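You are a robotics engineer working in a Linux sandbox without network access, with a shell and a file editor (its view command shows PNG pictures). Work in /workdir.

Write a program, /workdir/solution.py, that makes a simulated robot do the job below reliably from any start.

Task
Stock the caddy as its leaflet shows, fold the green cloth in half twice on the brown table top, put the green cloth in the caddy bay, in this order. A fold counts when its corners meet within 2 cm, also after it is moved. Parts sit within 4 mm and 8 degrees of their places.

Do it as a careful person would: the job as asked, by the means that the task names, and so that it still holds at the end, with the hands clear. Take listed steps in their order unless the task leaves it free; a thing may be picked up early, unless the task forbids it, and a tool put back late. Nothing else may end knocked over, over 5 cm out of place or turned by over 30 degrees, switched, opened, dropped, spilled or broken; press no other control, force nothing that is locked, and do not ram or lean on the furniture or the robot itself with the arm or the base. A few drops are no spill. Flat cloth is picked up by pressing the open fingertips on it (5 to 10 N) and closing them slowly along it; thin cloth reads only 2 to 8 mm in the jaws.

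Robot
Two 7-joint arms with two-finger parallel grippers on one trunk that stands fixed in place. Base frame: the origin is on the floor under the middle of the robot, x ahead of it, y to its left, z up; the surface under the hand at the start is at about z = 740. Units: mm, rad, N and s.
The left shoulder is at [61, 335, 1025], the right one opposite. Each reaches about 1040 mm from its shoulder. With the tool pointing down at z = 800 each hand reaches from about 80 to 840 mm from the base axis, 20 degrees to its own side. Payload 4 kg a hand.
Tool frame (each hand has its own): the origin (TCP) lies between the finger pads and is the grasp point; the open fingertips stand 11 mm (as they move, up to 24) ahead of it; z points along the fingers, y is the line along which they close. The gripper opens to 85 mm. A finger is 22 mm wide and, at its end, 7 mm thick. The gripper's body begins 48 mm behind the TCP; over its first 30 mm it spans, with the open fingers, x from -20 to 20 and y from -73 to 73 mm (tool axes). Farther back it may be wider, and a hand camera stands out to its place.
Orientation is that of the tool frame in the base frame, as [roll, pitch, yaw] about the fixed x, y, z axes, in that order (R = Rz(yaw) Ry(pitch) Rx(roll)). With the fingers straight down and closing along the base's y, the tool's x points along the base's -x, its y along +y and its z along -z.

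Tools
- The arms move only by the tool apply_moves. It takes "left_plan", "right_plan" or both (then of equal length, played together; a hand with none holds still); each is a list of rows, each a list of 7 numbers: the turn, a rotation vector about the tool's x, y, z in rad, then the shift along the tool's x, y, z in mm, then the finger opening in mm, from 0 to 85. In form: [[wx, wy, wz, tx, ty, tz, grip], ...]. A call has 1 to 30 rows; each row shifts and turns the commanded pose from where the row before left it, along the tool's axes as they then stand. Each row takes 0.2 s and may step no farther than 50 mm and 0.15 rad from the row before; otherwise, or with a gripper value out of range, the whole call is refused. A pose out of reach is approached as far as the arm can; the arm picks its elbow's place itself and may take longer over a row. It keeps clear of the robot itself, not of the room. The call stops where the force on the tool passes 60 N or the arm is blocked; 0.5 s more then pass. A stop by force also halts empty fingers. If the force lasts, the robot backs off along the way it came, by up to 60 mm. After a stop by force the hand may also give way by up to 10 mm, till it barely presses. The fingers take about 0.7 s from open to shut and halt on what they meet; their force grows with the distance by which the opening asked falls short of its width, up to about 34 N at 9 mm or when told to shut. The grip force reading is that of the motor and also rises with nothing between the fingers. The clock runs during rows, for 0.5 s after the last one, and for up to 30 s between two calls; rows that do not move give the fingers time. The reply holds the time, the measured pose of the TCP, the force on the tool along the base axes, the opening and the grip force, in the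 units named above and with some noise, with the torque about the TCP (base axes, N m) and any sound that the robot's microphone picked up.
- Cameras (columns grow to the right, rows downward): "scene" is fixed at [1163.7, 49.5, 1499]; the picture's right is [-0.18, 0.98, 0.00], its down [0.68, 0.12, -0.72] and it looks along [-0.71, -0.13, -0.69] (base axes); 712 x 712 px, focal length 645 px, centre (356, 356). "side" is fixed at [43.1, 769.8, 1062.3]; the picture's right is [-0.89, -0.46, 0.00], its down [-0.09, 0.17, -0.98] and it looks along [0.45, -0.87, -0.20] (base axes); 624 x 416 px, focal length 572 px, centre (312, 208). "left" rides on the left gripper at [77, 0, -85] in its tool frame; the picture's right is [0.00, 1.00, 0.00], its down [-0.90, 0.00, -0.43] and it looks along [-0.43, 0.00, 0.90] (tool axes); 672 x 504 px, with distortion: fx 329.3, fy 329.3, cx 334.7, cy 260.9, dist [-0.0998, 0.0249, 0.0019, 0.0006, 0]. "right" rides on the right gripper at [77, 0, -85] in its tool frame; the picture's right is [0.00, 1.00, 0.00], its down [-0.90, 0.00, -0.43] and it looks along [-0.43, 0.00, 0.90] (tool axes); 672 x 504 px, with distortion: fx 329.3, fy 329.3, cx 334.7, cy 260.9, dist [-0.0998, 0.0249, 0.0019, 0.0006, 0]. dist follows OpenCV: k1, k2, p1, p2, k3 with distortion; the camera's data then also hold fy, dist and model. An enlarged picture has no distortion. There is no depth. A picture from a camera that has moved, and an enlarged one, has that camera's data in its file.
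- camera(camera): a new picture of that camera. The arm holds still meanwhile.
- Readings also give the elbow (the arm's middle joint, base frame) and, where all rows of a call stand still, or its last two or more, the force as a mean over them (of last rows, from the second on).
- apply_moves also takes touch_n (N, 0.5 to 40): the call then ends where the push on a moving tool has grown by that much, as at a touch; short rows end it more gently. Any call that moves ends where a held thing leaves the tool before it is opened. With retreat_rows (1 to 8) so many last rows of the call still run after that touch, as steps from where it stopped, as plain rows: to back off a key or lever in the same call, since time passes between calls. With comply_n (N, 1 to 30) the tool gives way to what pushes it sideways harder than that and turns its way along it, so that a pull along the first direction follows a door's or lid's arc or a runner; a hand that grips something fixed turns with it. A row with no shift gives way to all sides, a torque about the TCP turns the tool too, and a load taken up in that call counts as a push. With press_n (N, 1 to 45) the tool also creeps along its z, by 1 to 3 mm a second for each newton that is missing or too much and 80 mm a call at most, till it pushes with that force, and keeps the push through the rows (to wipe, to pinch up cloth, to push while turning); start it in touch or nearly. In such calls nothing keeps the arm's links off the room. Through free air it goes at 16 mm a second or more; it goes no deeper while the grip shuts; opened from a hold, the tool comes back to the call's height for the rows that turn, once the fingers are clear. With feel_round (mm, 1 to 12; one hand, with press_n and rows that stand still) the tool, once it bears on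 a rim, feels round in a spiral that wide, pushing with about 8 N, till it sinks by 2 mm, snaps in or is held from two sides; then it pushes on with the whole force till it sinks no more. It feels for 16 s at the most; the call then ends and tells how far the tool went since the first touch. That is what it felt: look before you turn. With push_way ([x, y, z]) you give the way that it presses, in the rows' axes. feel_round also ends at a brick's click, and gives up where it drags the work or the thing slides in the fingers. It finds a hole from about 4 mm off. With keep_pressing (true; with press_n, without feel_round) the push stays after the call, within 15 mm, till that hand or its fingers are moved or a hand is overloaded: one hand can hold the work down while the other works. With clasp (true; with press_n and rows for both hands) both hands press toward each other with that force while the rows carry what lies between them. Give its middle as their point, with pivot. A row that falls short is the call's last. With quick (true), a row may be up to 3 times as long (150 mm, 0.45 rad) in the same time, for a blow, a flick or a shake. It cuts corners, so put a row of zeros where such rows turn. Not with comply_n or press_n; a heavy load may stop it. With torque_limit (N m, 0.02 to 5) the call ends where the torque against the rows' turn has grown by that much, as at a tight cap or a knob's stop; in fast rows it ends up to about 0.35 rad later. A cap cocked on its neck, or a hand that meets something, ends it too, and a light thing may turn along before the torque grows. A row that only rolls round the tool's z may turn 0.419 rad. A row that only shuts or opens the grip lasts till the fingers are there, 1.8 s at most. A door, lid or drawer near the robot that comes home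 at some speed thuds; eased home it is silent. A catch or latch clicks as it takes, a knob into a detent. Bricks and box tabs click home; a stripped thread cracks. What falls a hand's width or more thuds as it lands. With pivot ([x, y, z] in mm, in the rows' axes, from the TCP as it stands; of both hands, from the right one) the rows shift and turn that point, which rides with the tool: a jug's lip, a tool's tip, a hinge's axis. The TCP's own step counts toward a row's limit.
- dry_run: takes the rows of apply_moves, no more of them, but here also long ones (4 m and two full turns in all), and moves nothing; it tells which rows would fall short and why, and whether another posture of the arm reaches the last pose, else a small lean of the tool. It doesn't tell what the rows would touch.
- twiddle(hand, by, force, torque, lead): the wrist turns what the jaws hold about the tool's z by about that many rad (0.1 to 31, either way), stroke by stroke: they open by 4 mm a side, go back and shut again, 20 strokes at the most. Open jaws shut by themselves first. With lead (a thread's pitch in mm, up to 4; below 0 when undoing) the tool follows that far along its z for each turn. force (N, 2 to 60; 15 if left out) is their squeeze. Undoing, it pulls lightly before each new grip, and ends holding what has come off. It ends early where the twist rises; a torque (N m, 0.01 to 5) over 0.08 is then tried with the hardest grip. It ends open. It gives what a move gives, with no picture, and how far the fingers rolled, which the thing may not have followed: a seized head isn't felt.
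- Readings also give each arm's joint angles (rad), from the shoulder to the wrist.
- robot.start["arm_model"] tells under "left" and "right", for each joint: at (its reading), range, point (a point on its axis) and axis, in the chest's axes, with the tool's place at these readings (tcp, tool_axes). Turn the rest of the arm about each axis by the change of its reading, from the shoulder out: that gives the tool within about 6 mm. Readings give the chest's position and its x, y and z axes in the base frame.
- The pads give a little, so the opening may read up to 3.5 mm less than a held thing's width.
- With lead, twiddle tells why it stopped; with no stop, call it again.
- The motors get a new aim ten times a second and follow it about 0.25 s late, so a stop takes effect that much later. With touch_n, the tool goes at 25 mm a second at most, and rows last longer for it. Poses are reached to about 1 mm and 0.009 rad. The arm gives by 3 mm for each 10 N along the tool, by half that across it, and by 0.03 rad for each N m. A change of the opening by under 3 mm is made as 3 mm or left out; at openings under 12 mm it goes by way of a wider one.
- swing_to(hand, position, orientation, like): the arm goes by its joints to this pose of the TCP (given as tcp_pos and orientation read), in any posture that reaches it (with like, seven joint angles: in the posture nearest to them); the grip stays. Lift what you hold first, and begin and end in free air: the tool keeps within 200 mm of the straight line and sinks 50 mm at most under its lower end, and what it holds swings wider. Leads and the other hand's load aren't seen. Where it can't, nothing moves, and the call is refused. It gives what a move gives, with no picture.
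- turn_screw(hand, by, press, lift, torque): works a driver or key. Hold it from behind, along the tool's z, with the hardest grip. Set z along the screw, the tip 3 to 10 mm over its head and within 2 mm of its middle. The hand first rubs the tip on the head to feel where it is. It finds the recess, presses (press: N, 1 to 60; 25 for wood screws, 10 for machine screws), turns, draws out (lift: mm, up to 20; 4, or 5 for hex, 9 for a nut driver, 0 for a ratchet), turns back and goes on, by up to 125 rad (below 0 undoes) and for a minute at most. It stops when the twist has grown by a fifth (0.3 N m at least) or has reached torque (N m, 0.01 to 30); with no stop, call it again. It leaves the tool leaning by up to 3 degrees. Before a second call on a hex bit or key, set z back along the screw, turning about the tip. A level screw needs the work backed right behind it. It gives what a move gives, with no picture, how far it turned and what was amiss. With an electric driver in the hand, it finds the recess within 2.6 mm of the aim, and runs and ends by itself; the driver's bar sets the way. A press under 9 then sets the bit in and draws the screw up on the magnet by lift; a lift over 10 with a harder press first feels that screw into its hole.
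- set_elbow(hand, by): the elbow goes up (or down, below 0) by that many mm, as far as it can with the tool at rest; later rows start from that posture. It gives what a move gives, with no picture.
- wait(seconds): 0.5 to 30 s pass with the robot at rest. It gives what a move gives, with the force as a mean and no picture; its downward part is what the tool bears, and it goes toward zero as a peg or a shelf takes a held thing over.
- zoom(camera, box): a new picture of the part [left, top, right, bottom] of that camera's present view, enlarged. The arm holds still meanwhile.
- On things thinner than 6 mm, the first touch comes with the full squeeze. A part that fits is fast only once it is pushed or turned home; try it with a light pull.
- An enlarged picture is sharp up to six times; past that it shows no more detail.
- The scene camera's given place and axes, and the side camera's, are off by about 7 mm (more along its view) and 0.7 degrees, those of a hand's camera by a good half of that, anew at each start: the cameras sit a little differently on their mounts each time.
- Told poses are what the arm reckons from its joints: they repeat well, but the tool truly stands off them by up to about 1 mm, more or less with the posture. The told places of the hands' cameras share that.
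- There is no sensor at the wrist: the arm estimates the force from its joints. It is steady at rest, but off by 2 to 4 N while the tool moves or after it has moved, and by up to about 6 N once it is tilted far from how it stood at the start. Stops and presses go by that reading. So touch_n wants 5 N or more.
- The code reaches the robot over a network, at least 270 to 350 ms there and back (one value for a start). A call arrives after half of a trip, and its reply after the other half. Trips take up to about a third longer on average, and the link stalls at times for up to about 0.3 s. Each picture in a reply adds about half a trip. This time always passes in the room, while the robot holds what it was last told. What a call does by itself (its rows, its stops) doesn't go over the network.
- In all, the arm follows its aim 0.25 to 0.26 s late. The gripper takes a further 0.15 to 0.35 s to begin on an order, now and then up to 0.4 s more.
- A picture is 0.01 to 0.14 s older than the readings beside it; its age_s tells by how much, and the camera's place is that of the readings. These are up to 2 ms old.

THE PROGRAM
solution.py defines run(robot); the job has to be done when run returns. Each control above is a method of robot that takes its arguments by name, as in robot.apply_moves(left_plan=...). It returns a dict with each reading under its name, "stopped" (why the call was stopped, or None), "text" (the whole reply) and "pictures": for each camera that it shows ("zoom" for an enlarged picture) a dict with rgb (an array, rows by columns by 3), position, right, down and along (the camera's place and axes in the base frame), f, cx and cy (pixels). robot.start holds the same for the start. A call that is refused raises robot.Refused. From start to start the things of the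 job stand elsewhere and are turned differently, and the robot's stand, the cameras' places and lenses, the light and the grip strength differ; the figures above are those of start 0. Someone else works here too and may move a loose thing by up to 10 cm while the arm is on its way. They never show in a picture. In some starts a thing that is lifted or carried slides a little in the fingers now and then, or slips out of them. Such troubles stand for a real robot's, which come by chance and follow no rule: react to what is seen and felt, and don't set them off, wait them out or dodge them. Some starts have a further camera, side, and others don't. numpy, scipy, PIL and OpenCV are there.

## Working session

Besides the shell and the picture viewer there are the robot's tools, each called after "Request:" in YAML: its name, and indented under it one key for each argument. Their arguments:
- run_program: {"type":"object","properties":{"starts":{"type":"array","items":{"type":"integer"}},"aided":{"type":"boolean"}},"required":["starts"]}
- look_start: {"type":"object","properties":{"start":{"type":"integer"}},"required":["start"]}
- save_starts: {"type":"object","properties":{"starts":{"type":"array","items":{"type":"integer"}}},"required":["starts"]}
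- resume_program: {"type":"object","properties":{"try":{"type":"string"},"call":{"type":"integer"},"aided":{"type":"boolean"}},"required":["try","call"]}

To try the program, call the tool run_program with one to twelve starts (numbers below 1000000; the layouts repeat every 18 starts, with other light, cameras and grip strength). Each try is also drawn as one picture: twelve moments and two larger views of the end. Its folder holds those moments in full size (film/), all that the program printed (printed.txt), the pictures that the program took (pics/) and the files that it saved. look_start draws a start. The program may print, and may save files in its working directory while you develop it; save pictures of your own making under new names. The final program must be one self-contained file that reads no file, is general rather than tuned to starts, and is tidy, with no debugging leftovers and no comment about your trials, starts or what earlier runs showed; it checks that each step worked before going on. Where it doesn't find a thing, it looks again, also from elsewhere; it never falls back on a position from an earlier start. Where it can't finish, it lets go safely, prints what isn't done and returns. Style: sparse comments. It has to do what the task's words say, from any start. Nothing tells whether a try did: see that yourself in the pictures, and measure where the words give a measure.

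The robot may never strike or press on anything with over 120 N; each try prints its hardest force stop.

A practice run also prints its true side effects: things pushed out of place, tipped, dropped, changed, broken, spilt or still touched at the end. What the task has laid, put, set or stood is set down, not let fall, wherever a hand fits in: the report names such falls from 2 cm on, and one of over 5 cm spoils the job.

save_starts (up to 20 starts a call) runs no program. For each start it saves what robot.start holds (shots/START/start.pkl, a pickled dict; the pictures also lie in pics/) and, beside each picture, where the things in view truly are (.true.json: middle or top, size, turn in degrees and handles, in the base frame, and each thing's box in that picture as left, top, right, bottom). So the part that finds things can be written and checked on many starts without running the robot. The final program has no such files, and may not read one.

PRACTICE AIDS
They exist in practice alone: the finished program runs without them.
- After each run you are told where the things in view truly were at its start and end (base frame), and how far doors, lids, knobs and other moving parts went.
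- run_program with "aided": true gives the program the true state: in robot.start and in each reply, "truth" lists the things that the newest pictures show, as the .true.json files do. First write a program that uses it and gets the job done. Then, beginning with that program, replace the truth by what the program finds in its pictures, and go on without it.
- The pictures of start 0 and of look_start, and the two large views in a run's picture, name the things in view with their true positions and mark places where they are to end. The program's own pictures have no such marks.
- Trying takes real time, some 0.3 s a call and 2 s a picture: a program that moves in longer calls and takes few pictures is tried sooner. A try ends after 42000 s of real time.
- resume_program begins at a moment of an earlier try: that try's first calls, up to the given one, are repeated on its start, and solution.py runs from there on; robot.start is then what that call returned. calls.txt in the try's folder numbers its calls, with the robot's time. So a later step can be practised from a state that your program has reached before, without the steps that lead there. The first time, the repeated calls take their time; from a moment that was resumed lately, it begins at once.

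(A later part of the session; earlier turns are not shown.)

View /workdir/dev/s313.png

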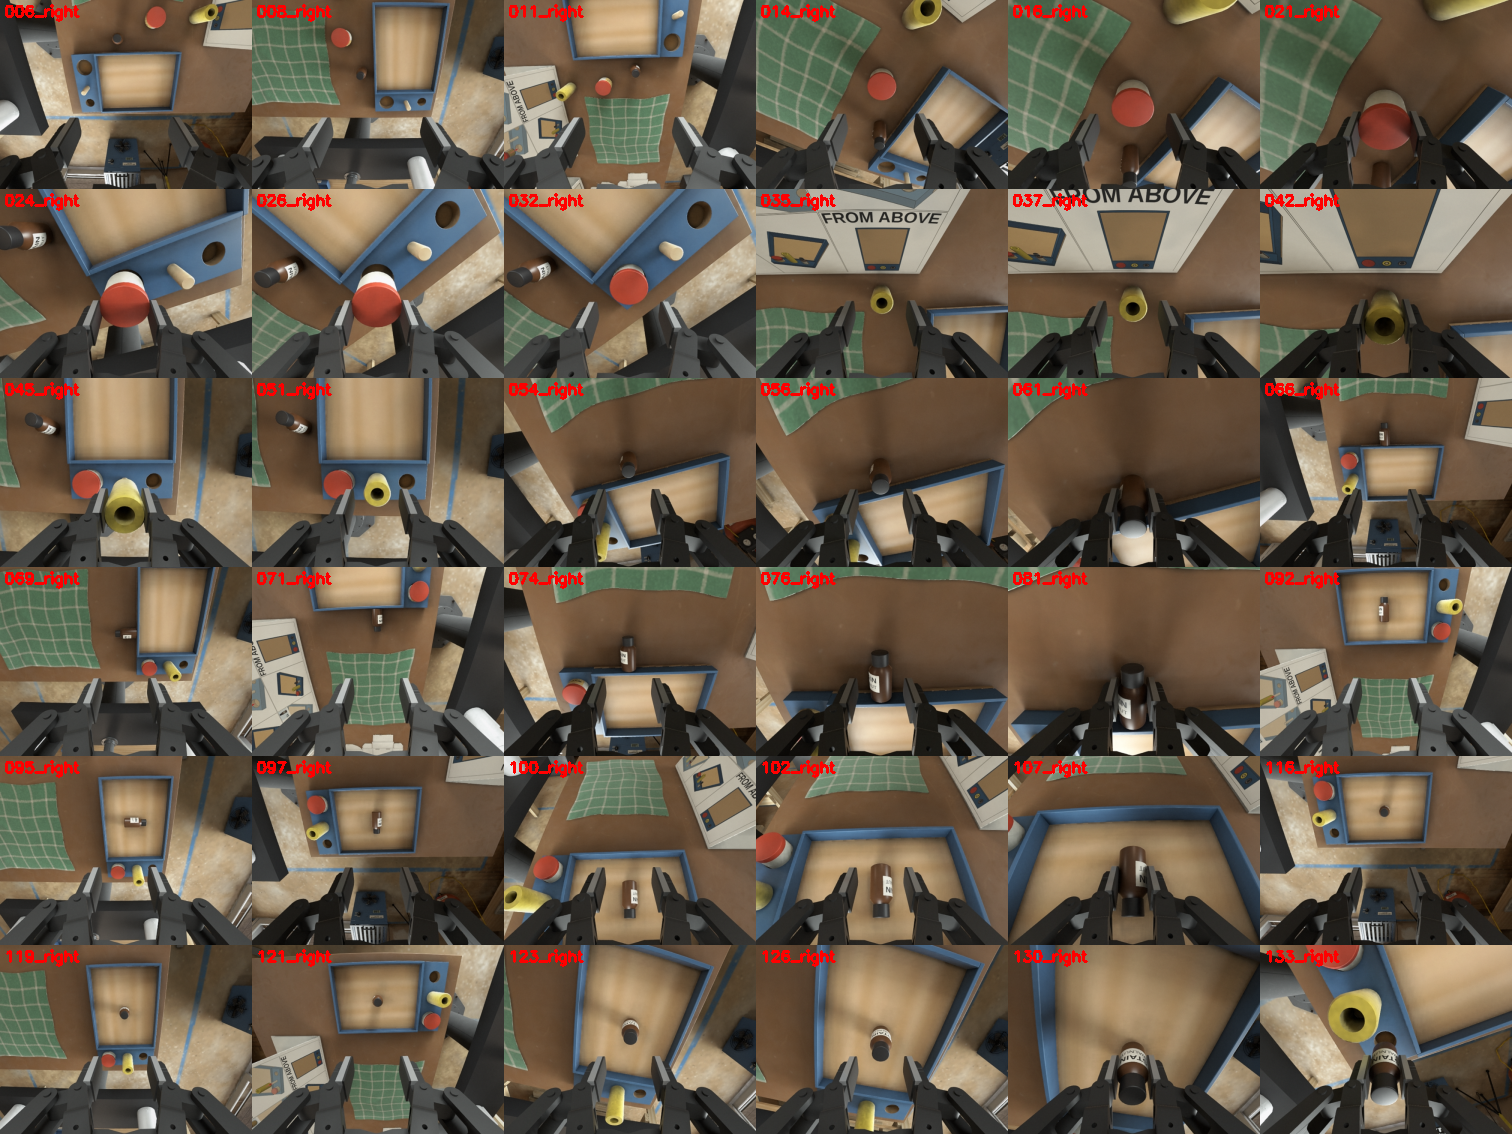

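View /workdir/dev/s312.png

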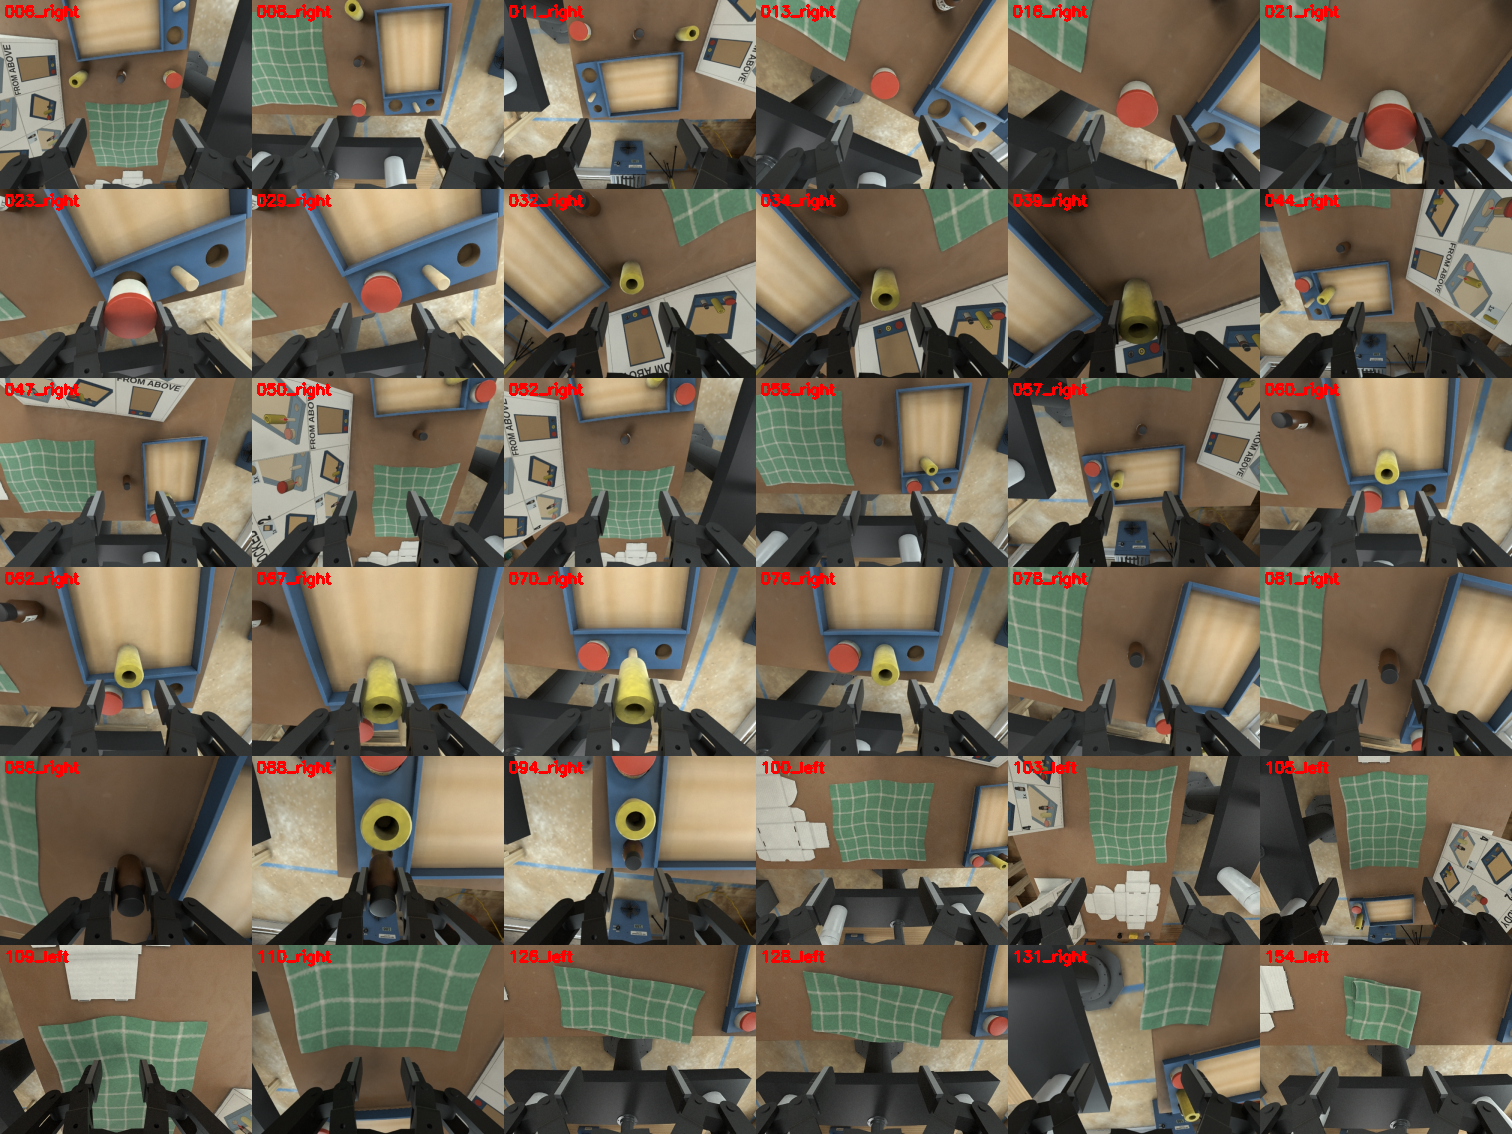

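```bash
cd /workdir && sed -n 900,1463p solution.py
```

```text
    def grasps(self, part):
        """Ways to take the part: the TCP's place, the yaw, the tilt and the span between the jaws."""
        across = 2 * part.radius
        if part.standing:
            for yaw, tilt in product(np.arange(24) * np.pi / 12, np.arange(-4, 5) * 0.15):
                yield part.foot + Z * (part.hold + tip_reach(across) * np.cos(tilt) + 11 * abs(tilt)), yaw, tilt, across
            return
        ways = list(product(range(0, 4, 1 if part.axis[2] < 0.25 else 2), np.arange(-2, 3) * 0.25, (0, -1, 1)))
        # To stand a lying part up the hand leans far over its top, and there is room for that only toward the right.
        for quarter, tilt, shift in ways + [(0, 0.95, 0)] * bool(part.axis[1] < -0.8):
            yaw, span = angle_of(part.axis) + quarter * np.pi / 2, part.height if quarter % 2 else across
            along = attitude(yaw, tilt * heading(yaw))[:, 2]
            tip = part.foot + part.axis * part.height / 2 + 8 * along + shift * (4 if quarter % 2 else 9) * heading(yaw)
            tip[2] = max(tip[2], part.body(part.foot, part.axis)[:, 2].min() + 5 + 11 * np.sin(abs(tilt)))
            yield tip - tip_reach(span) * along, yaw, tilt, span

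    def best_grasp(self, part):
        """The one with most room, or None. The hand leans only as far as the reach asks, or to stand the part up."""
        options = []
        for position, yaw, tilt, span in self.grasps(part):
            lean = tilt * heading(yaw)
            axis = part.axis @ attitude(yaw, lean)
            if self.arm.reaches(position + 60 * Z, yaw, lean) and -0.65 < resting_tilt(axis) < 0.9:
                room = self.room(part, position, yaw, lean, min(span + 18, 85))
                stands = -axis[2] > 0.78 and room > 4
                turn = abs(self.arm.roll(position, yaw, lean) - np.pi)
                merit = min(room, 20) + 40 * stands - 25 * abs(tilt) - 12 * (span == part.height) - turn
                options += [(merit, position, yaw, tilt, span)] * bool(room > 3)
        return max(options, key=lambda o: o[0])[1:] if options else None

    def nudge(self, part):
        """Draws the part away from the caddy's walls with the shut fingertips on top of it."""
        arm, caddy, middle = self.arm, self.caddy, part.foot + 0.45 * part.height * part.axis
        own, top = caddy.own(middle)[:2], middle[2] + (0.55 * part.height if part.standing else part.radius)
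        high = part.body(part.foot, part.axis)[:, 2].max() + 25 - top
        out = own - np.clip(own, np.negative(Caddy.HALF), Caddy.HALF)
        way = unit(caddy.axes[:, :2] @ out if out.any() else at(caddy.bay - middle, 0))
        goal = at(middle, top + tip_reach(0))
        yaws = [yaw for yaw in angle_of(way) + np.arange(4) * np.pi / 2 if arm.reaches(goal + 65 * Z, yaw)]
        if not yaws:
            raise Failed(f'the {part.name} is out of reach')
        yaw = max(yaws, key=lambda a: min(self.room(part, goal, a, LEVEL, 0), 6) + 9 * abs(heading(a) @ way))
        arm.fly(goal + high * Z, yaw, grip=0)
        arm.go(dict(to=goal - 8 * Z), touch_n=6, step=3)
        arm.go(dict(by=22 * way), dict(by=40 * Z), step=5)

    def seat_yaw(self, part):
        """The yaw with most room at the part's seat."""
        options = []
        for yaw in self.caddy.pose[2] + np.arange(0, 2 * np.pi, np.pi / 8):
            lean = upright_tilt(self.held[1]) * heading(yaw)
            position = self.caddy.point(*part.seat) - attitude(yaw, lean) @ self.held[0]
            if self.arm.reaches(position + 80 * Z, yaw, lean):
                room = self.room(part, position, yaw, lean, 2 * part.radius + 14)
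                inward = -heading(yaw) @ unit(self.caddy.centre - at(position, 0))
                options.append((min(room, 18) + 3 * inward - abs(self.arm.roll(position, yaw, lean) - np.pi), yaw))
        if not options:
            raise Mishap(f'the seat of the {part.name} is out of reach')
        return max(options)[1]

    def measure(self, view, part, reaches):
        """Sharpens the part's place; tells whether the picture shows it there."""
        mark = part.foot + part.mark_middle * part.axis

        def placing(x):
            axis = rotation(x[2] * Z) @ part.axis
            return mark + at(x, 0) - part.mark_middle * axis, axis

        swing = 0.01 if part.shows_axis else 1e-4
        foot, axis, agree = fit_part(view, part, placing, np.array([2, 2, swing]) * reaches[0], reaches)
        if agree > 0.3:
            part.foot, part.axis = foot, axis
        return agree > 0.3 and evidence(view, part, foot, axis) > 0.3

    def pick(self, part, position, yaw, tilt, span):
        arm, self.span = self.arm, span
        lean, middle = tilt * heading(yaw), part.height / 2
        offset = position - part.foot - middle * part.axis
        above = Z * (part.body(part.foot, part.axis)[:, 2].max() + 18 + tip_reach(self.span) - position[2])
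        arm.fly(arm.pulled_in(at(position, CRUISE), lean), yaw, lean, grip=min(self.span + 18, 85))
        for reaches in ((9, 5, 2.5), (4, 2.5, 1.5)):
            if not self.measure(arm.look(), part, reaches):
                raise Mishap(f'the {part.name} is not where it was')
            position = part.foot + middle * part.axis + offset
            arm.go(dict(to=position + above))
        if arm.go(dict(to=position + above - 10 * Z), dict(to=position), touch_n=12):
            raise Mishap(f'the hand met something on its way to the {part.name}')
        arm.go(dict(grip=self.span - 7), rest=2)
        if not self.holding():
            raise Mishap(f'the {part.name} is not in the jaws')
        view = arm.look()
        self.measure(view, part, (3, 2, 1.5))
        self.note_held(view, part)

    def holding(self):
        return -4.5 < self.arm.width - self.span < 4

    def note_held(self, view, part):
        self.held = (part.foot - self.arm.position) @ self.arm.axes, part.axis @ self.arm.axes
        part.in_camera = view.local(part.foot), part.axis @ view.pose()[1]

    def in_hand(self, view, part):
        """Notes how the part now sits in the jaws: as before, unless the picture clearly shows that it slid."""
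        if not self.holding():
            raise Mishap(f'the {part.name} slipped')
        (eye, axes), grasp, across = view.pose(), self.arm.position, self.arm.axes[:, 1]
        foot, axis = eye + axes @ part.in_camera[0], axes @ part.in_camera[1]

        def fit(sunk, tipped):
            def placing(x):
                turn = rotation((tipped + x[2]) * part.shows_axis * across)
                return grasp + turn @ (foot - grasp) - (sunk + x[0]) * Z + x[1] * np.cross(across, Z), turn @ axis
            return fit_part(view, part, placing, np.array([4, 3, 0.05]), (3, 2, 1.5))

        now = fit(0, 0)
        for tips in ([0], np.arange(-3, 4) * 0.1)[:1 + part.shows_axis]:
            if now[2] < 0.7:
                best = max((fit(sunk, tipped) for sunk in range(0, 21, 3) for tipped in tips),
                           key=lambda f: f[2] - np.linalg.norm(f[0] - foot) / 200)
                now = best if best[2] > now[2] + 0.15 else now
        part.foot, part.axis = now[:2] if now[2] > 0.7 and np.linalg.norm(now[0] - foot) > 2 else (foot, axis)
        self.note_held(view, part)

    def ground(self, part, points):
        """The least height at which to pass each of these places."""
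        over_caddy = (abs(self.caddy.own(points)[..., :2]) < np.add(Caddy.HALF, 12)).all(-1)
        heights = np.where(over_caddy, Caddy.RIM + self.LEEWAY, TABLE + 9)
        for place, radius, top in self.posts(part):
            near = np.linalg.norm((points - place)[..., :2], axis=-1) < radius + 11
            heights = np.maximum(heights, (top + self.LEEWAY) * near)
        return heights

    def carry(self, part, foot, yaw, tilt):
        """Takes the held part's foot to that place by the lowest way: straight, or round by the bay."""
        arm, lean = self.arm, tilt * heading(yaw)
        start = arm.pose()
        end = arm.changed(start, dict(to=foot - attitude(yaw, lean) @ self.held[0], yaw=yaw, lean=lean))
        core = np.linspace(self.held[0], self.held[0] + part.height * self.held[1], 5)
        points, shares = np.r_[hand_points(self.span), part.body(*self.held), core], np.linspace(0, 1, 41)[:, None]

        def route(bow, turned):
            poses = start + (end - start) * np.where(np.arange(8) < 3, shares, np.minimum(shares / turned, 1))
            poses[:, :3] += bow * np.sin(np.pi * shares ** 1.5) * self.caddy.axes[:, 0]
            way = np.array([at(p, 0) + points @ attitude(p[3], p[4:7]).T for p in poses])
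            poses[:, 2] = maximum_filter1d((self.ground(part, way) - way[..., 2]).max(1), 9)
            return poses[::4]

        def cost(poses):
            legs = np.diff(poses, axis=0)
            rows = np.maximum(np.linalg.norm(legs[:, :3], axis=1) / 35, np.linalg.norm(legs[:, 3:7], axis=1) / 0.14)
            reached = all(arm.reaches(p[:3], p[3], p[4:7]) for p in poses[1:-1])
            return not reached, rows @ (poses[1:, 2] - TABLE - np.linalg.norm(self.held[0]) + 10) ** 2

        poses = min((route(*way) for way in product((0, 40, 80, 120, 160), (0.5, 1))), key=cost)
        arm.go(*[dict(to=p[:3], yaw=p[3], lean=p[4:7]) for p in (*poses, end)], step=35)

    def line_up(self, part):
        """Brings the part over its seat, until a picture shows both as they were thought to be."""
        confirmed = False
        for _ in range(5):
            held, above = self.held, self.caddy.point(*part.seat[:2], max(part.entry, Caddy.RIM) + self.LEEWAY)
            self.carry(part, above, self.seat_yaw(part), upright_tilt(held[1]))
            view = self.arm.look()
            self.in_hand(view, part)
            if not (self.refit([view]) or confirmed):
                self.find_caddy()
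                confirmed = dist(self.caddy.point(*part.seat), above) < 2
            elif (np.linalg.norm(self.held[0] - held[0]) < 4
                  and abs(upright_tilt(self.held[1]) - upright_tilt(held[1])) < 0.07):
                return
        raise Mishap(f'the {part.name} could not be lined up with its seat')

    def insert(self, part):
        arm, seat = self.arm, self.caddy.point(*part.seat)
        goal, depth = seat - arm.axes @ self.held[0], part.entry - seat[2]
        arm.go(dict(to=goal + Z * (depth + 5)))
        touched = arm.go(dict(to=goal + Z * (depth + 3)), dict(to=goal), touch_n=8, step=4)
        if touched and arm.position[2] - goal[2] > 5:
            self.rig.play({arm: [[0] * 6 + [arm.grip]] * 3}, press_n=10, feel_round=3,
                          push_way=(-Z @ arm.axes).tolist())
        return arm.position[2] - goal[2] < min(depth - 4, 12)

    def release(self, part):
        part.foot, part.axis = self.arm.position + self.arm.axes @ self.held[0], self.arm.axes @ self.held[1]
        self.held = None
        self.arm.go(dict(grip=min(self.span + 12, 85)))
        self.arm.go(dict(by=Z * (part.height - part.hold + 25)))

    def set_in_bay(self, part):
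        """Sets the held part down in the bay: upright if it can be, else lying with its top toward the right."""
        middle, tilt = self.caddy.bay, resting_tilt(self.held[1])
        axes = {yaw: attitude(yaw, tilt * heading(yaw)) @ self.held[1] for yaw in np.pi * np.linspace(1.5, 0.5, 5)}
        yaw = min(axes, key=lambda a: (not self.arm.reaches(middle + 90 * Z, a, tilt * heading(a)),
                                       round(2 * axes[a][1])))
        foot = middle - at(part.height / 2 * axes[yaw], part.body(np.zeros(3), axes[yaw])[:, 2].min())
        self.carry(part, foot + 40 * Z, yaw, tilt)
        self.arm.go(dict(by=-20 * Z))
        self.arm.go(dict(by=-24 * Z), touch_n=7, step=4)
        self.release(part)

    def sits(self, view, part):
        self.refit([view])
        seat = self.caddy.point(*part.seat)
        foot, _, agree = fit_part(view, part, lambda x: (seat + x, Z), np.array([4, 4, 0.7]), (3, 2, 1.5))
        return agree > 0.4 and dist(foot, seat) < 4 and -9 < foot[2] - seat[2] < 6

    def advance(self, part):
        """One round with the part: stands it up if it has fallen over, else seats it. Tells whether it then sits."""
        if dist(part.foot, self.caddy.point(*part.seat)) < 10:
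            if self.sits(self.arm.look_at(part.foot, self.caddy.pose[2] + np.pi, 240), part):
                return True
        grasp = self.best_grasp(part)
        self.misses += 1
        if grasp is None or self.misses % 3 == 0:
            self.nudge(part)
            return False
        self.pick(part, *grasp)
        self.misses = 0
        if not part.standing:
            self.set_in_bay(part)
            return False
        for _ in range(3):
            self.line_up(part)
            if self.insert(part):
                self.release(part)
                return self.sits(self.arm.look(), part)
        raise Mishap(f'the {part.name} does not go into its seat')

    def let_go(self, part):
        """Frees the hand after a mishap; a part that it still holds is set down first."""
        if self.held is not None and self.holding():
            self.set_in_bay(part)
        self.held = None
        self.arm.go(dict(grip=min(self.span + 18, 85)))

    def stock(self, part):
        for attempt in range(14):
            try:
                if attempt or part.foot is None:
                    self.let_go(part)
                    self.find(part)
                if self.advance(part):
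                    part.seated, part.foot, part.axis = True, self.caddy.point(*part.seat), Z
                    return
            except Mishap:
                continue
        self.let_go(part)
        raise Failed(f'the {part.name} could not be seated')



# ---------------------------------------------------------------- folding

def edgewise(turn, pitch, skew, roll=0):
    """Axes of a hand that points along `turn` and down by `pitch`, with one finger over the other."""
    return (rotation(turn * Z) @ rotation(pitch * Y) @ rotation(-roll * X) @ rotation(skew * Z)
            @ rotation(-np.pi / 2 * Y) @ attitude(-np.pi / 2))


class Folding:
    """Folds the cloth with its free edges toward the table's front edge, where a finger gets under all layers.

    `away` and `left` are the table's axes; `origin` lies on the front edge, in line with the caddy's left side."""
    SLANT, INSET = 0.17, 50

    def __init__(self, rig, stocking):
        self.rig, self.stocking = rig, stocking
        self.origin, self.away, self.left, self.turn = None, X, Y, 0.0
        self.place, self.two_layers = None, None

    def point(self, away, left, z):
        return at(self.origin + away * self.away + left * self.left, z)

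    def own(self, points):
        return (points - self.origin) @ rotation(self.turn * Z)

    def note_edge(self, point, normal):
        self.away, self.left, self.turn = normal, np.cross(Z, normal), angle_of(normal)
        corners = [self.stocking.caddy.point(*np.multiply(Caddy.HALF, s), 0) for s in product((-1, 1), repeat=2)]
< truncated lines 280-295 >
...(0))
            elif dist(self.place, place) < 45:
                return view
        raise Failed('the cloth was not found')

    def survey(self):
        """Pictures of the flat cloth from three sides set the left camera's mount. Gives a Sheet and the corners."""
        arm, view = self.rig.left, self.find(470)
        sheet = Sheet(view, self.place)
        views = [arm.look_at(sheet.centre, sheet.turn() + k * np.pi / 2, 470) for k in (1, 3)]
        corners = calibrate_on_cloth([sheet] + [Sheet(v, self.place) for v in views], arm.mount)
        edge = front_edge([view, *views], self.place)
        if corners is None or edge is None:
            raise Mishap("the flat cloth and the table's edge could not be measured")
        self.note_edge(*edge)
        return Sheet(view, self.place), corners

    def measure(self, layers):
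        """The folded cloth's outline and corners, once it is seen to have the size that so many layers make."""
        for height in (320, 360, 420):
            sheet = Sheet(self.find(height), self.place, TABLE + 4)
            corners = sheet.corners(self.turn)
            if np.isfinite(corners).all() and 0.85 < sheet.area * layers / CLOTH.prod() < 1.25:
                return sheet, corners
        raise Failed(f'the cloth does not lie in {layers} even layers')

    def retried(self, step, tries=4):
        """Runs a step that takes hold of the cloth; after a mishap it lets go and begins it again."""
        for left_over in reversed(range(tries)):
            try:
                return step(left_over)
            except Mishap:
                if not left_over:
                    raise
                self.rig.withdraw()

    def pinch(self, arms, opening, force, still=None):
        """Presses the open fingertips on the cloth and closes them along it; the finger toward `still` stays put."""
        self.rig.play({arm: [[0] * 6 + [opening]] * 3 for arm in arms}, press_n=force)
        widths = [*np.linspace(opening, 12, int((opening - 12) / 6) + 2), 0]
        plans = {}
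        for arm in arms:
            side = 0 if still is None else np.sign(arm.axes[:, 1] @ still)
            plans[arm] = [[0, 0, 0, 0, side * (a - b) / 2, tip_reach(a) - tip_reach(b) - 0.01, b]
                          for a, b in zip(widths, widths[1:])] + [[0] * 7] * 3
        self.rig.play(plans, press_n=force)
        self.rig.play({arm: [[0, 0, 0, 0, 0, -force, 0]] for arm in arms})

    def check_held(self, arms):
        if min(arm.width for arm in arms) < 1.2:
            raise Mishap('the cloth is not in the jaws')

    def slide(self, start, turn, end, end_turn, layers):
        """Presses the left hand's open fingertips on the cloth and slides it over the table."""
        arm = self.rig.left
        arm.fly(at(start, 830), turn + np.pi, grip=85)
        arm.go(dict(tip=at(start, 760)), dict(tip=at(start, TABLE + layers + 0.5)), step=20)
        self.rig.play({arm: [[0] * 6 + [85]] * 3}, press_n=5)
        arm.go(dict(to=at(end, arm.position[2]), yaw=end_turn + np.pi), step=6, turn=0.03, rest=2, press_n=5)
        self.rig.play({arm: [[0, 0, 0, 0, 0, -8, 85]]})
        arm.go(dict(by=60 * Z), step=20)

    def bring_near(self):
        """Draws the flat cloth toward the robot if it lies far out, which also pulls out rucks. Gives the survey."""
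        sheet, corners = self.survey()
        spot = (2 * corners[0] + corners[3]) / 3 + 35 * self.away
        room = self.own(spot)[0] - 60
        if room < 25 or self.rig.right.reaches(at(corners[:2].mean(0) + 40 * self.left, 800), -np.pi / 2):
            return sheet, corners
        self.slide(spot, self.turn, spot - room * self.away, self.turn, 1)
        self.place = self.place - room * self.away
        return self.survey()

    def take_middle(self, _):
        """Both hands pinch the middle line. Gives their poses for laying it down, and where the strip will lie."""
        rig, left, right = self.rig, self.rig.left, self.rig.right
        sheet, corners = self.bring_near()
        across, sides = unit(corners[2:].mean(0) - corners[:2].mean(0)), {left: 1, right: -1}
        middle = corners.mean(0)
        grips = {arm: sheet.edge(middle, s * across) - 32 * s * across for arm, s in sides.items()}
        crease, half = self.point(137, 250 - 137 * self.SLANT, 0), dist(*grips.values()) / 2
        turn = self.turn - self.SLANT
        inward, along = heading(turn), heading(turn + np.pi / 2)
        out = next((out for out in np.arange(0, 0.6, 0.1)
                    if right.reaches(at(grips[right], 800), -np.pi / 2, -out * across)
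                    and right.reaches(at(crease - half * along, 800), -np.pi / 2, 0.25 * inward - out * along)), 0.6)
        outs = {left: 0, right: out}
        for arm in sides:
            lean = -outs[arm] * across
            arm.fly(arm.pulled_in(at(grips[arm], 860) + 100 * lean, lean), angle_of(-across), lean, grip=40)
        if not all(sheet.unmoved(arm.look(), grips[arm], 170) for arm in sides):
            raise Mishap('the cloth is not where it was')
        rig.go({arm: [dict(tip=at(grips[arm], z + 11 * outs[arm])) for z in (770, 745)] for arm in sides})
        self.pinch(sides, 40, 7)
        self.check_held(sides)
        rig.go({arm: [dict(by=28 * Z)] for arm in sides}, step=25)
        self.check_held(sides)
        path = ((215, 900), (215, 890), (170, 868), (135, 852), (66, 793), (0, 744))
        return {arm: [dict(tip=at(crease - short * inward + s * (half - 11 * outs[arm]) * along, z),
                           yaw=turn - np.pi / 2, lean=0.25 * inward - outs[arm] * along) for short, z in path]
                for arm, s in sides.items()}, crease - 76 * inward

    def first_fold(self):
        """Lifts the middle line till the halves hang together, and lays them down, drawing away from the robot."""
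        rig = self.rig
        rig.right.park()
        paths, self.place = self.retried(self.take_middle)
        rig.go(paths, step=20)
        rig.go({arm: [dict(grip=25)] for arm in paths})
        inward = heading(self.turn - self.SLANT)
        rig.go({arm: [dict(by=35 * Z + 12 * inward), dict(by=60 * Z - 25 * inward)] for arm in paths}, step=35)
        rig.right.park()
        self.measure(2)

    def bring_out(self, layers, inset, slant, least, most):
        """Slides the folded cloth till its near edge stands out over the table's by `least` to `most`.

        This is measured `inset` from its left end (below 0: from its right). Gives the outline, corners and point."""
        for _ in range(6):
            sheet, corners = self.measure(layers)
            askew = wrap(sheet.turn() - self.turn + slant, np.pi / 2)
            turn = self.turn - slant + askew
            inward, along = heading(turn), heading(turn + np.pi / 2)
            point = sheet.edge(corners[3 if inset > 0 else 0] + 40 * inward - inset * along, -inward)
            overhang = -self.own(point)[0]
            if least < overhang < most and abs(askew) < 0.13:
                return sheet, corners, point
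            lever = max(46, overhang + 20) * inward - np.sign(inset) * 41 * along
            shift = (overhang - (least + most) / 2) * self.away
            self.slide(point + lever, turn, point + shift + rotation(-askew * Z) @ lever, turn - askew, layers)
            self.place = self.place + shift
        raise Failed("the cloth could not be slid over the table's edge")

    def clamp(self, sheet, point, turn, skew):
        """The right hand scoops up the edge that stands out here and shuts on it. Gives the fingertips' place."""
        arm, side = self.rig.right, self.own(point)[1]
        axes = edgewise(turn, 0.45, skew)
        tip = self.point(-1.5 - 11 * abs(axes[:, 0] @ self.away), side, 745.5)

        def lower_finger(back, z, pitch, grip):
            up = rotation(turn * Z) @ rotation(pitch * Y) @ Z
            return dict(tip=at(tip - back * self.away, z) + grip / 2 * up, axes=edgewise(turn, pitch, skew), grip=grip)

        arm.fly(arm.pulled_in(at(tip - 30 * self.away, CRUISE + 30)), turn - np.pi / 2, grip=85)
        if not sheet.unmoved(arm.look(), point, 110):
            raise Mishap('the cloth is not where it was')
        arm.go(lower_finger(50, 765, 0.85, 85), lower_finger(43, 704, 0.58, 85))
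        arm.go(lower_finger(8, 704, 0.45, 85), step=12)
        # The finger keeps off the table's lip until it has risen past it.
        arm.go(lower_finger(7, 714, 0.45, 85), lower_finger(3, 720, 0.45, 85),
               *[lower_finger(2, 743 - 0.45 * max(grip - 30, 0), 0.45, grip) for grip in range(78, 11, -6)],
               dict(tip=tip, grip=0), rest=5)
        self.check_held([arm])
        return tip

    def take_end(self, _):
        """The right hand clamps the strip's two right corners, the left pinches that end. Gives their way across."""
        left, right, inset = self.rig.left, self.rig.right, 41
        sheet, corners, point = self.bring_out(2, -24, self.SLANT, 12, 38)
        across, middle = unit(corners[3] - corners[0]), (corners[0] + corners[3]) / 2
        inward = np.cross(across, Z)
        turn, skew = angle_of(inward), -0.42 if corners[3][1] < 230 else -0.55
        crease = sheet.edge(corners[0] + 60 * across + 20 * inward, inward)
        held = sheet.edge(crease - 20 * inward + 100 * across, -across) + inset * across
        start = held - (inset + 21) / 2 * across
        left.fly(at(start + 40 * inward + 240 * across, 930), turn + np.pi, grip=inset + 21)
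        tip = self.clamp(sheet, point, turn, skew)
        self.two_layers = min(right.width, 2.8)
        left.go(dict(to=at(start, 830)), dict(tip=at(start, 749), lean=-0.04 * across))
        self.pinch([left], inset + 21, 10, across)
        self.check_held([left, right])
        self.place = corners[3] + 76 * inward - 91 * across
        paths = {left: [], right: []}
        arc = ((0.05, 27, -0.05, 0.25), (0.225, 82, 0, 0.9), (0.425, 118, 0, 1.5), (0.575, 118, 0.24, 2),
               (0.8, 75, 0.48, 2.6), (0.96, 27, 0.6, 3), (1, 14, 0.6, np.pi))
        for share, z, lean, roll in arc:
            # The top layers settle a little toward the robot, and the pinched end a little short.
            shifts = [share * ((2 * (middle - p) @ across + extra) * across + 5 * inward)
                      for p, extra in ((held, 15), (tip, -5))]
            paths[left].append(dict(tip=at(held + shifts[0], 743 + z), lean=lean * across))
            paths[right].append(dict(tip=at(tip + shifts[1], 745 + 1.12 * z),
                                     axes=edgewise(turn, 0.45 + 0.2 * np.sin(roll), skew, roll)))
        return paths, turn

    def second_fold(self):
        """Turns the strip's right end over onto its left end."""
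        rig, left, right = self.rig, self.rig.left, self.rig.right
        paths, turn = self.retried(self.take_end)
        across = heading(turn + np.pi / 2)
        rig.go(paths, step=20)
        left.go(dict(grip=20))
        left.go(dict(by=35 * across + 15 * Z), dict(by=10 * across + 100 * Z), step=15)
        right.go(dict(grip=16, by=2 * Z), rest=2)
        right.go(dict(by=-38 * right.axes[:, 2]), step=10)
        up = self.point(-10, 70 - self.origin[1], 880)
        right.go(dict(by=60 * Z),
                 *[dict(tip=up, axes=edgewise(turn, 1.35 - 0.17 * k, 0, 0.7 * k)) for k in (3, 2, 1, 0)])
        right.park()
        self.measure(4)

    def take_pile(self, left_over):
        """The right hand clamps all four layers near the corners. Gives the fingertips' place and the hand's skew."""
        arm, more = self.rig.right, 3 * (3 - left_over)
        sheet, _, point = self.bring_out(4, self.INSET, 0, 21 + more, 31 + more)
        self.rig.left.park()
        skew = np.arcsin(max(point[1] - 170, self.stocking.caddy.bay[0] - 620, 0) / 334)
        tip = self.clamp(sheet, point, self.turn, skew)
        if left_over and not 1.3 < arm.width - self.two_layers < 5:
            raise Mishap('the four layers are not flat in the jaws')
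        return tip, skew

    def stow(self):
        """Lets the pile hang from its free edges, turns it along the bay, and draws it in over the right wall."""
        arm, length = self.rig.right, 127
        tip, skew = self.retried(self.take_pile)
        side = self.own(tip)[1]

        def hold(tip, tilt, turn):
            return dict(tip=tip, axes=edgewise(turn, np.pi / 2 - tilt, skew))

        def over_bay(left, z, tilt, share):
            caddy = self.stocking.caddy
            along = wrap(caddy.pose[2], np.pi)
            return hold(caddy.bay + rotation(along * Z) @ [share * (81 - self.INSET), left, z], tilt, along - np.pi / 2)

        arm.go(*[hold(self.point(0.9 * length * (1 - np.cos(a)), side, 746 + (length + 5) * np.sin(a)),
                      min(1.65 - a, 1.1), self.turn) for a in np.linspace(0.2, 1.5, 6)], step=20)
        start, entry = self.point(0.85 * length, side, 961), over_bay(170, 215, 0.1, 0.3)
        arm.go(hold(start + 0.1 * (entry['tip'] - start), 0.1, self.turn), step=20, rest=3)
        arm.go(entry, step=25, turn=0.1, rest=3)
        arm.go(over_bay(-122, 215, 0.1, 0.3), step=25, rest=3)
        self.check_held([arm])
        view = arm.look()
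        if not self.stocking.refit([view]):
            self.stocking.refit([view], spot_caddy([view]))
        path = ((-122, 215, 0.1, 0.3), (-122, 160, 0.1, 0.3), (-90, 125, 0.25, 0.5), (-50, 95, 0.45, 0.7),
                (0, 63, 0.55, 0.9), (45, 32, 0.55, 1), (length - 88, 14, 0.55, 1))
        arm.go(*[over_bay(*p) for p in path], step=15)
        arm.go(dict(grip=22), rest=2)
        arm.go(dict(by=-35 * arm.axes[:, 2]), dict(by=10 * Y + 70 * Z), step=12)
        arm.go(dict(grip=85))
        self.check_stowed()

    def check_stowed(self):
        caddy = self.stocking.caddy
        sheet = Sheet(self.rig.right.look_at(caddy.bay, np.pi, 320), caddy.bay, Caddy.FLOOR + 8)
        own = caddy.own(sheet.points) - caddy.own(caddy.bay)
        inside = (abs(own[:, :2]) < np.add([(Caddy.BAY[1] - Caddy.BAY[0]) / 2, Caddy.BAY[2]], 5)).all(1).mean()
        if inside < 0.95 or not 0.7 < 4 * sheet.area / CLOTH.prod() < 1.25:
            raise Failed('the cloth does not lie neatly in the bay')


def run(robot):
    rig = Rig(robot)
    stocking = Stocking(rig)
    folding = Folding(rig, stocking)
    steps = {'find the caddy': stocking.survey,
             **{f'seat the {part.name}': partial(stocking.stock, part) for part in stocking.parts},
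             'fold the cloth once': folding.first_fold, 'fold it again': folding.second_fold,
             'lay it in the bay': folding.stow}
    for number, step in enumerate(steps.values()):
        try:
            step()
        except Exception as failure:
            print(f'Stopped, because {failure}. Not done: {", ".join(list(steps)[number:])}.')
            break
    try:
        rig.withdraw()
    except Failed as failure:
        print(f'The hands could not be parked, because {failure}.')
```

```bash
cd /workdir && ls dev src | tr '\n' ' '; echo; cat dev/NOTES* 2>/dev/null | head -80; for s in 306 307 308 309 310 311 312 313 314 315 316 317; do echo $s $(ls runs/032_start$s/pics/*left.png | tail -5 | xargs -n1 basename); done; ls runs | sed 's/_.*//' | uniq -c | tr '\n' ' '
```

```text
dev: a.png ab.py b.png build.sh bx.sh data.py e1.py e2.py e3.py e4.py e5.py e6.py e7.py final.sh final_032.py g_fold_017.py g_fold_020.py g_fold_021.py g_fold_022.py g_fold_030.py geo.py kin.py left.png lg.py lib0.py libx.py lint.py mkstate.py mont.py pm.py pm2.py pool.py right.png s312.png s313.png scene0.png scene1.png sheet.py shim.py state.py t1.py t10.py t11.py t12.py t13.py t14.py t15.py t16.py t17.py t18.py t19.py t2.py t20.py t21.py t22.py t23.py t24.py t25.py t26.py t27.py t28.py t29.py t3.py t30.py t31.py t32.py t33.py t34.py t35.py t36.py t37.py t38.py t39.py t4.py t40.py t41.py t42.py t43.py t44.py t5.py t6.py t7.py t8.py t9.py tab.py x1.py x10.py x11.py x2.py x3.py x4.py x5.py x6.py x7.py x8.py x9.py  src: a_head.py b_view.py c_caddy.py d_parts.py d_sheet.py e_arm.py f_stock.py g_fold.py h_main.py 
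306 104_left.png 130_left.png 132_left.png 142_left.png 150_left.png
307 119_left.png 121_left.png 147_left.png 149_left.png 158_left.png
308 102_left.png 104_left.png 130_left.png 133_left.png 142_left.png
309 105_left.png 107_left.png 133_left.png 135_left.png 144_left.png
310 111_left.png 113_left.png 139_left.png 141_left.png 150_left.png
311 100_left.png 102_left.png 128_left.png 131_left.png 140_left.png
312 128_left.png 154_left.png 156_left.png 165_left.png 174_left.png
313 168_left.png 170_left.png 195_left.png 197_left.png 206_left.png
314 100_left.png 102_left.png 130_left.png 132_left.png 141_left.png
315 100_left.png 102_left.png 129_left.png 132_left.png 141_left.png
316 099_left.png 101_left.png 127_left.png 129_left.png 139_left.png
317 100_left.png 102_left.png 128_left.png 131_left.png 140_left.png
      1 002       1 003       3 004       1 005       3 006       6 007       6 008      12 009      12 010      12 012      12 013      12 014      12 015      12 016      12 017       1 018       1 019      12 020      12 021      12 022      12 023      10 024      12 025       1 026       1 027       1 028       1 029      12 030      12 031      12 032 
```

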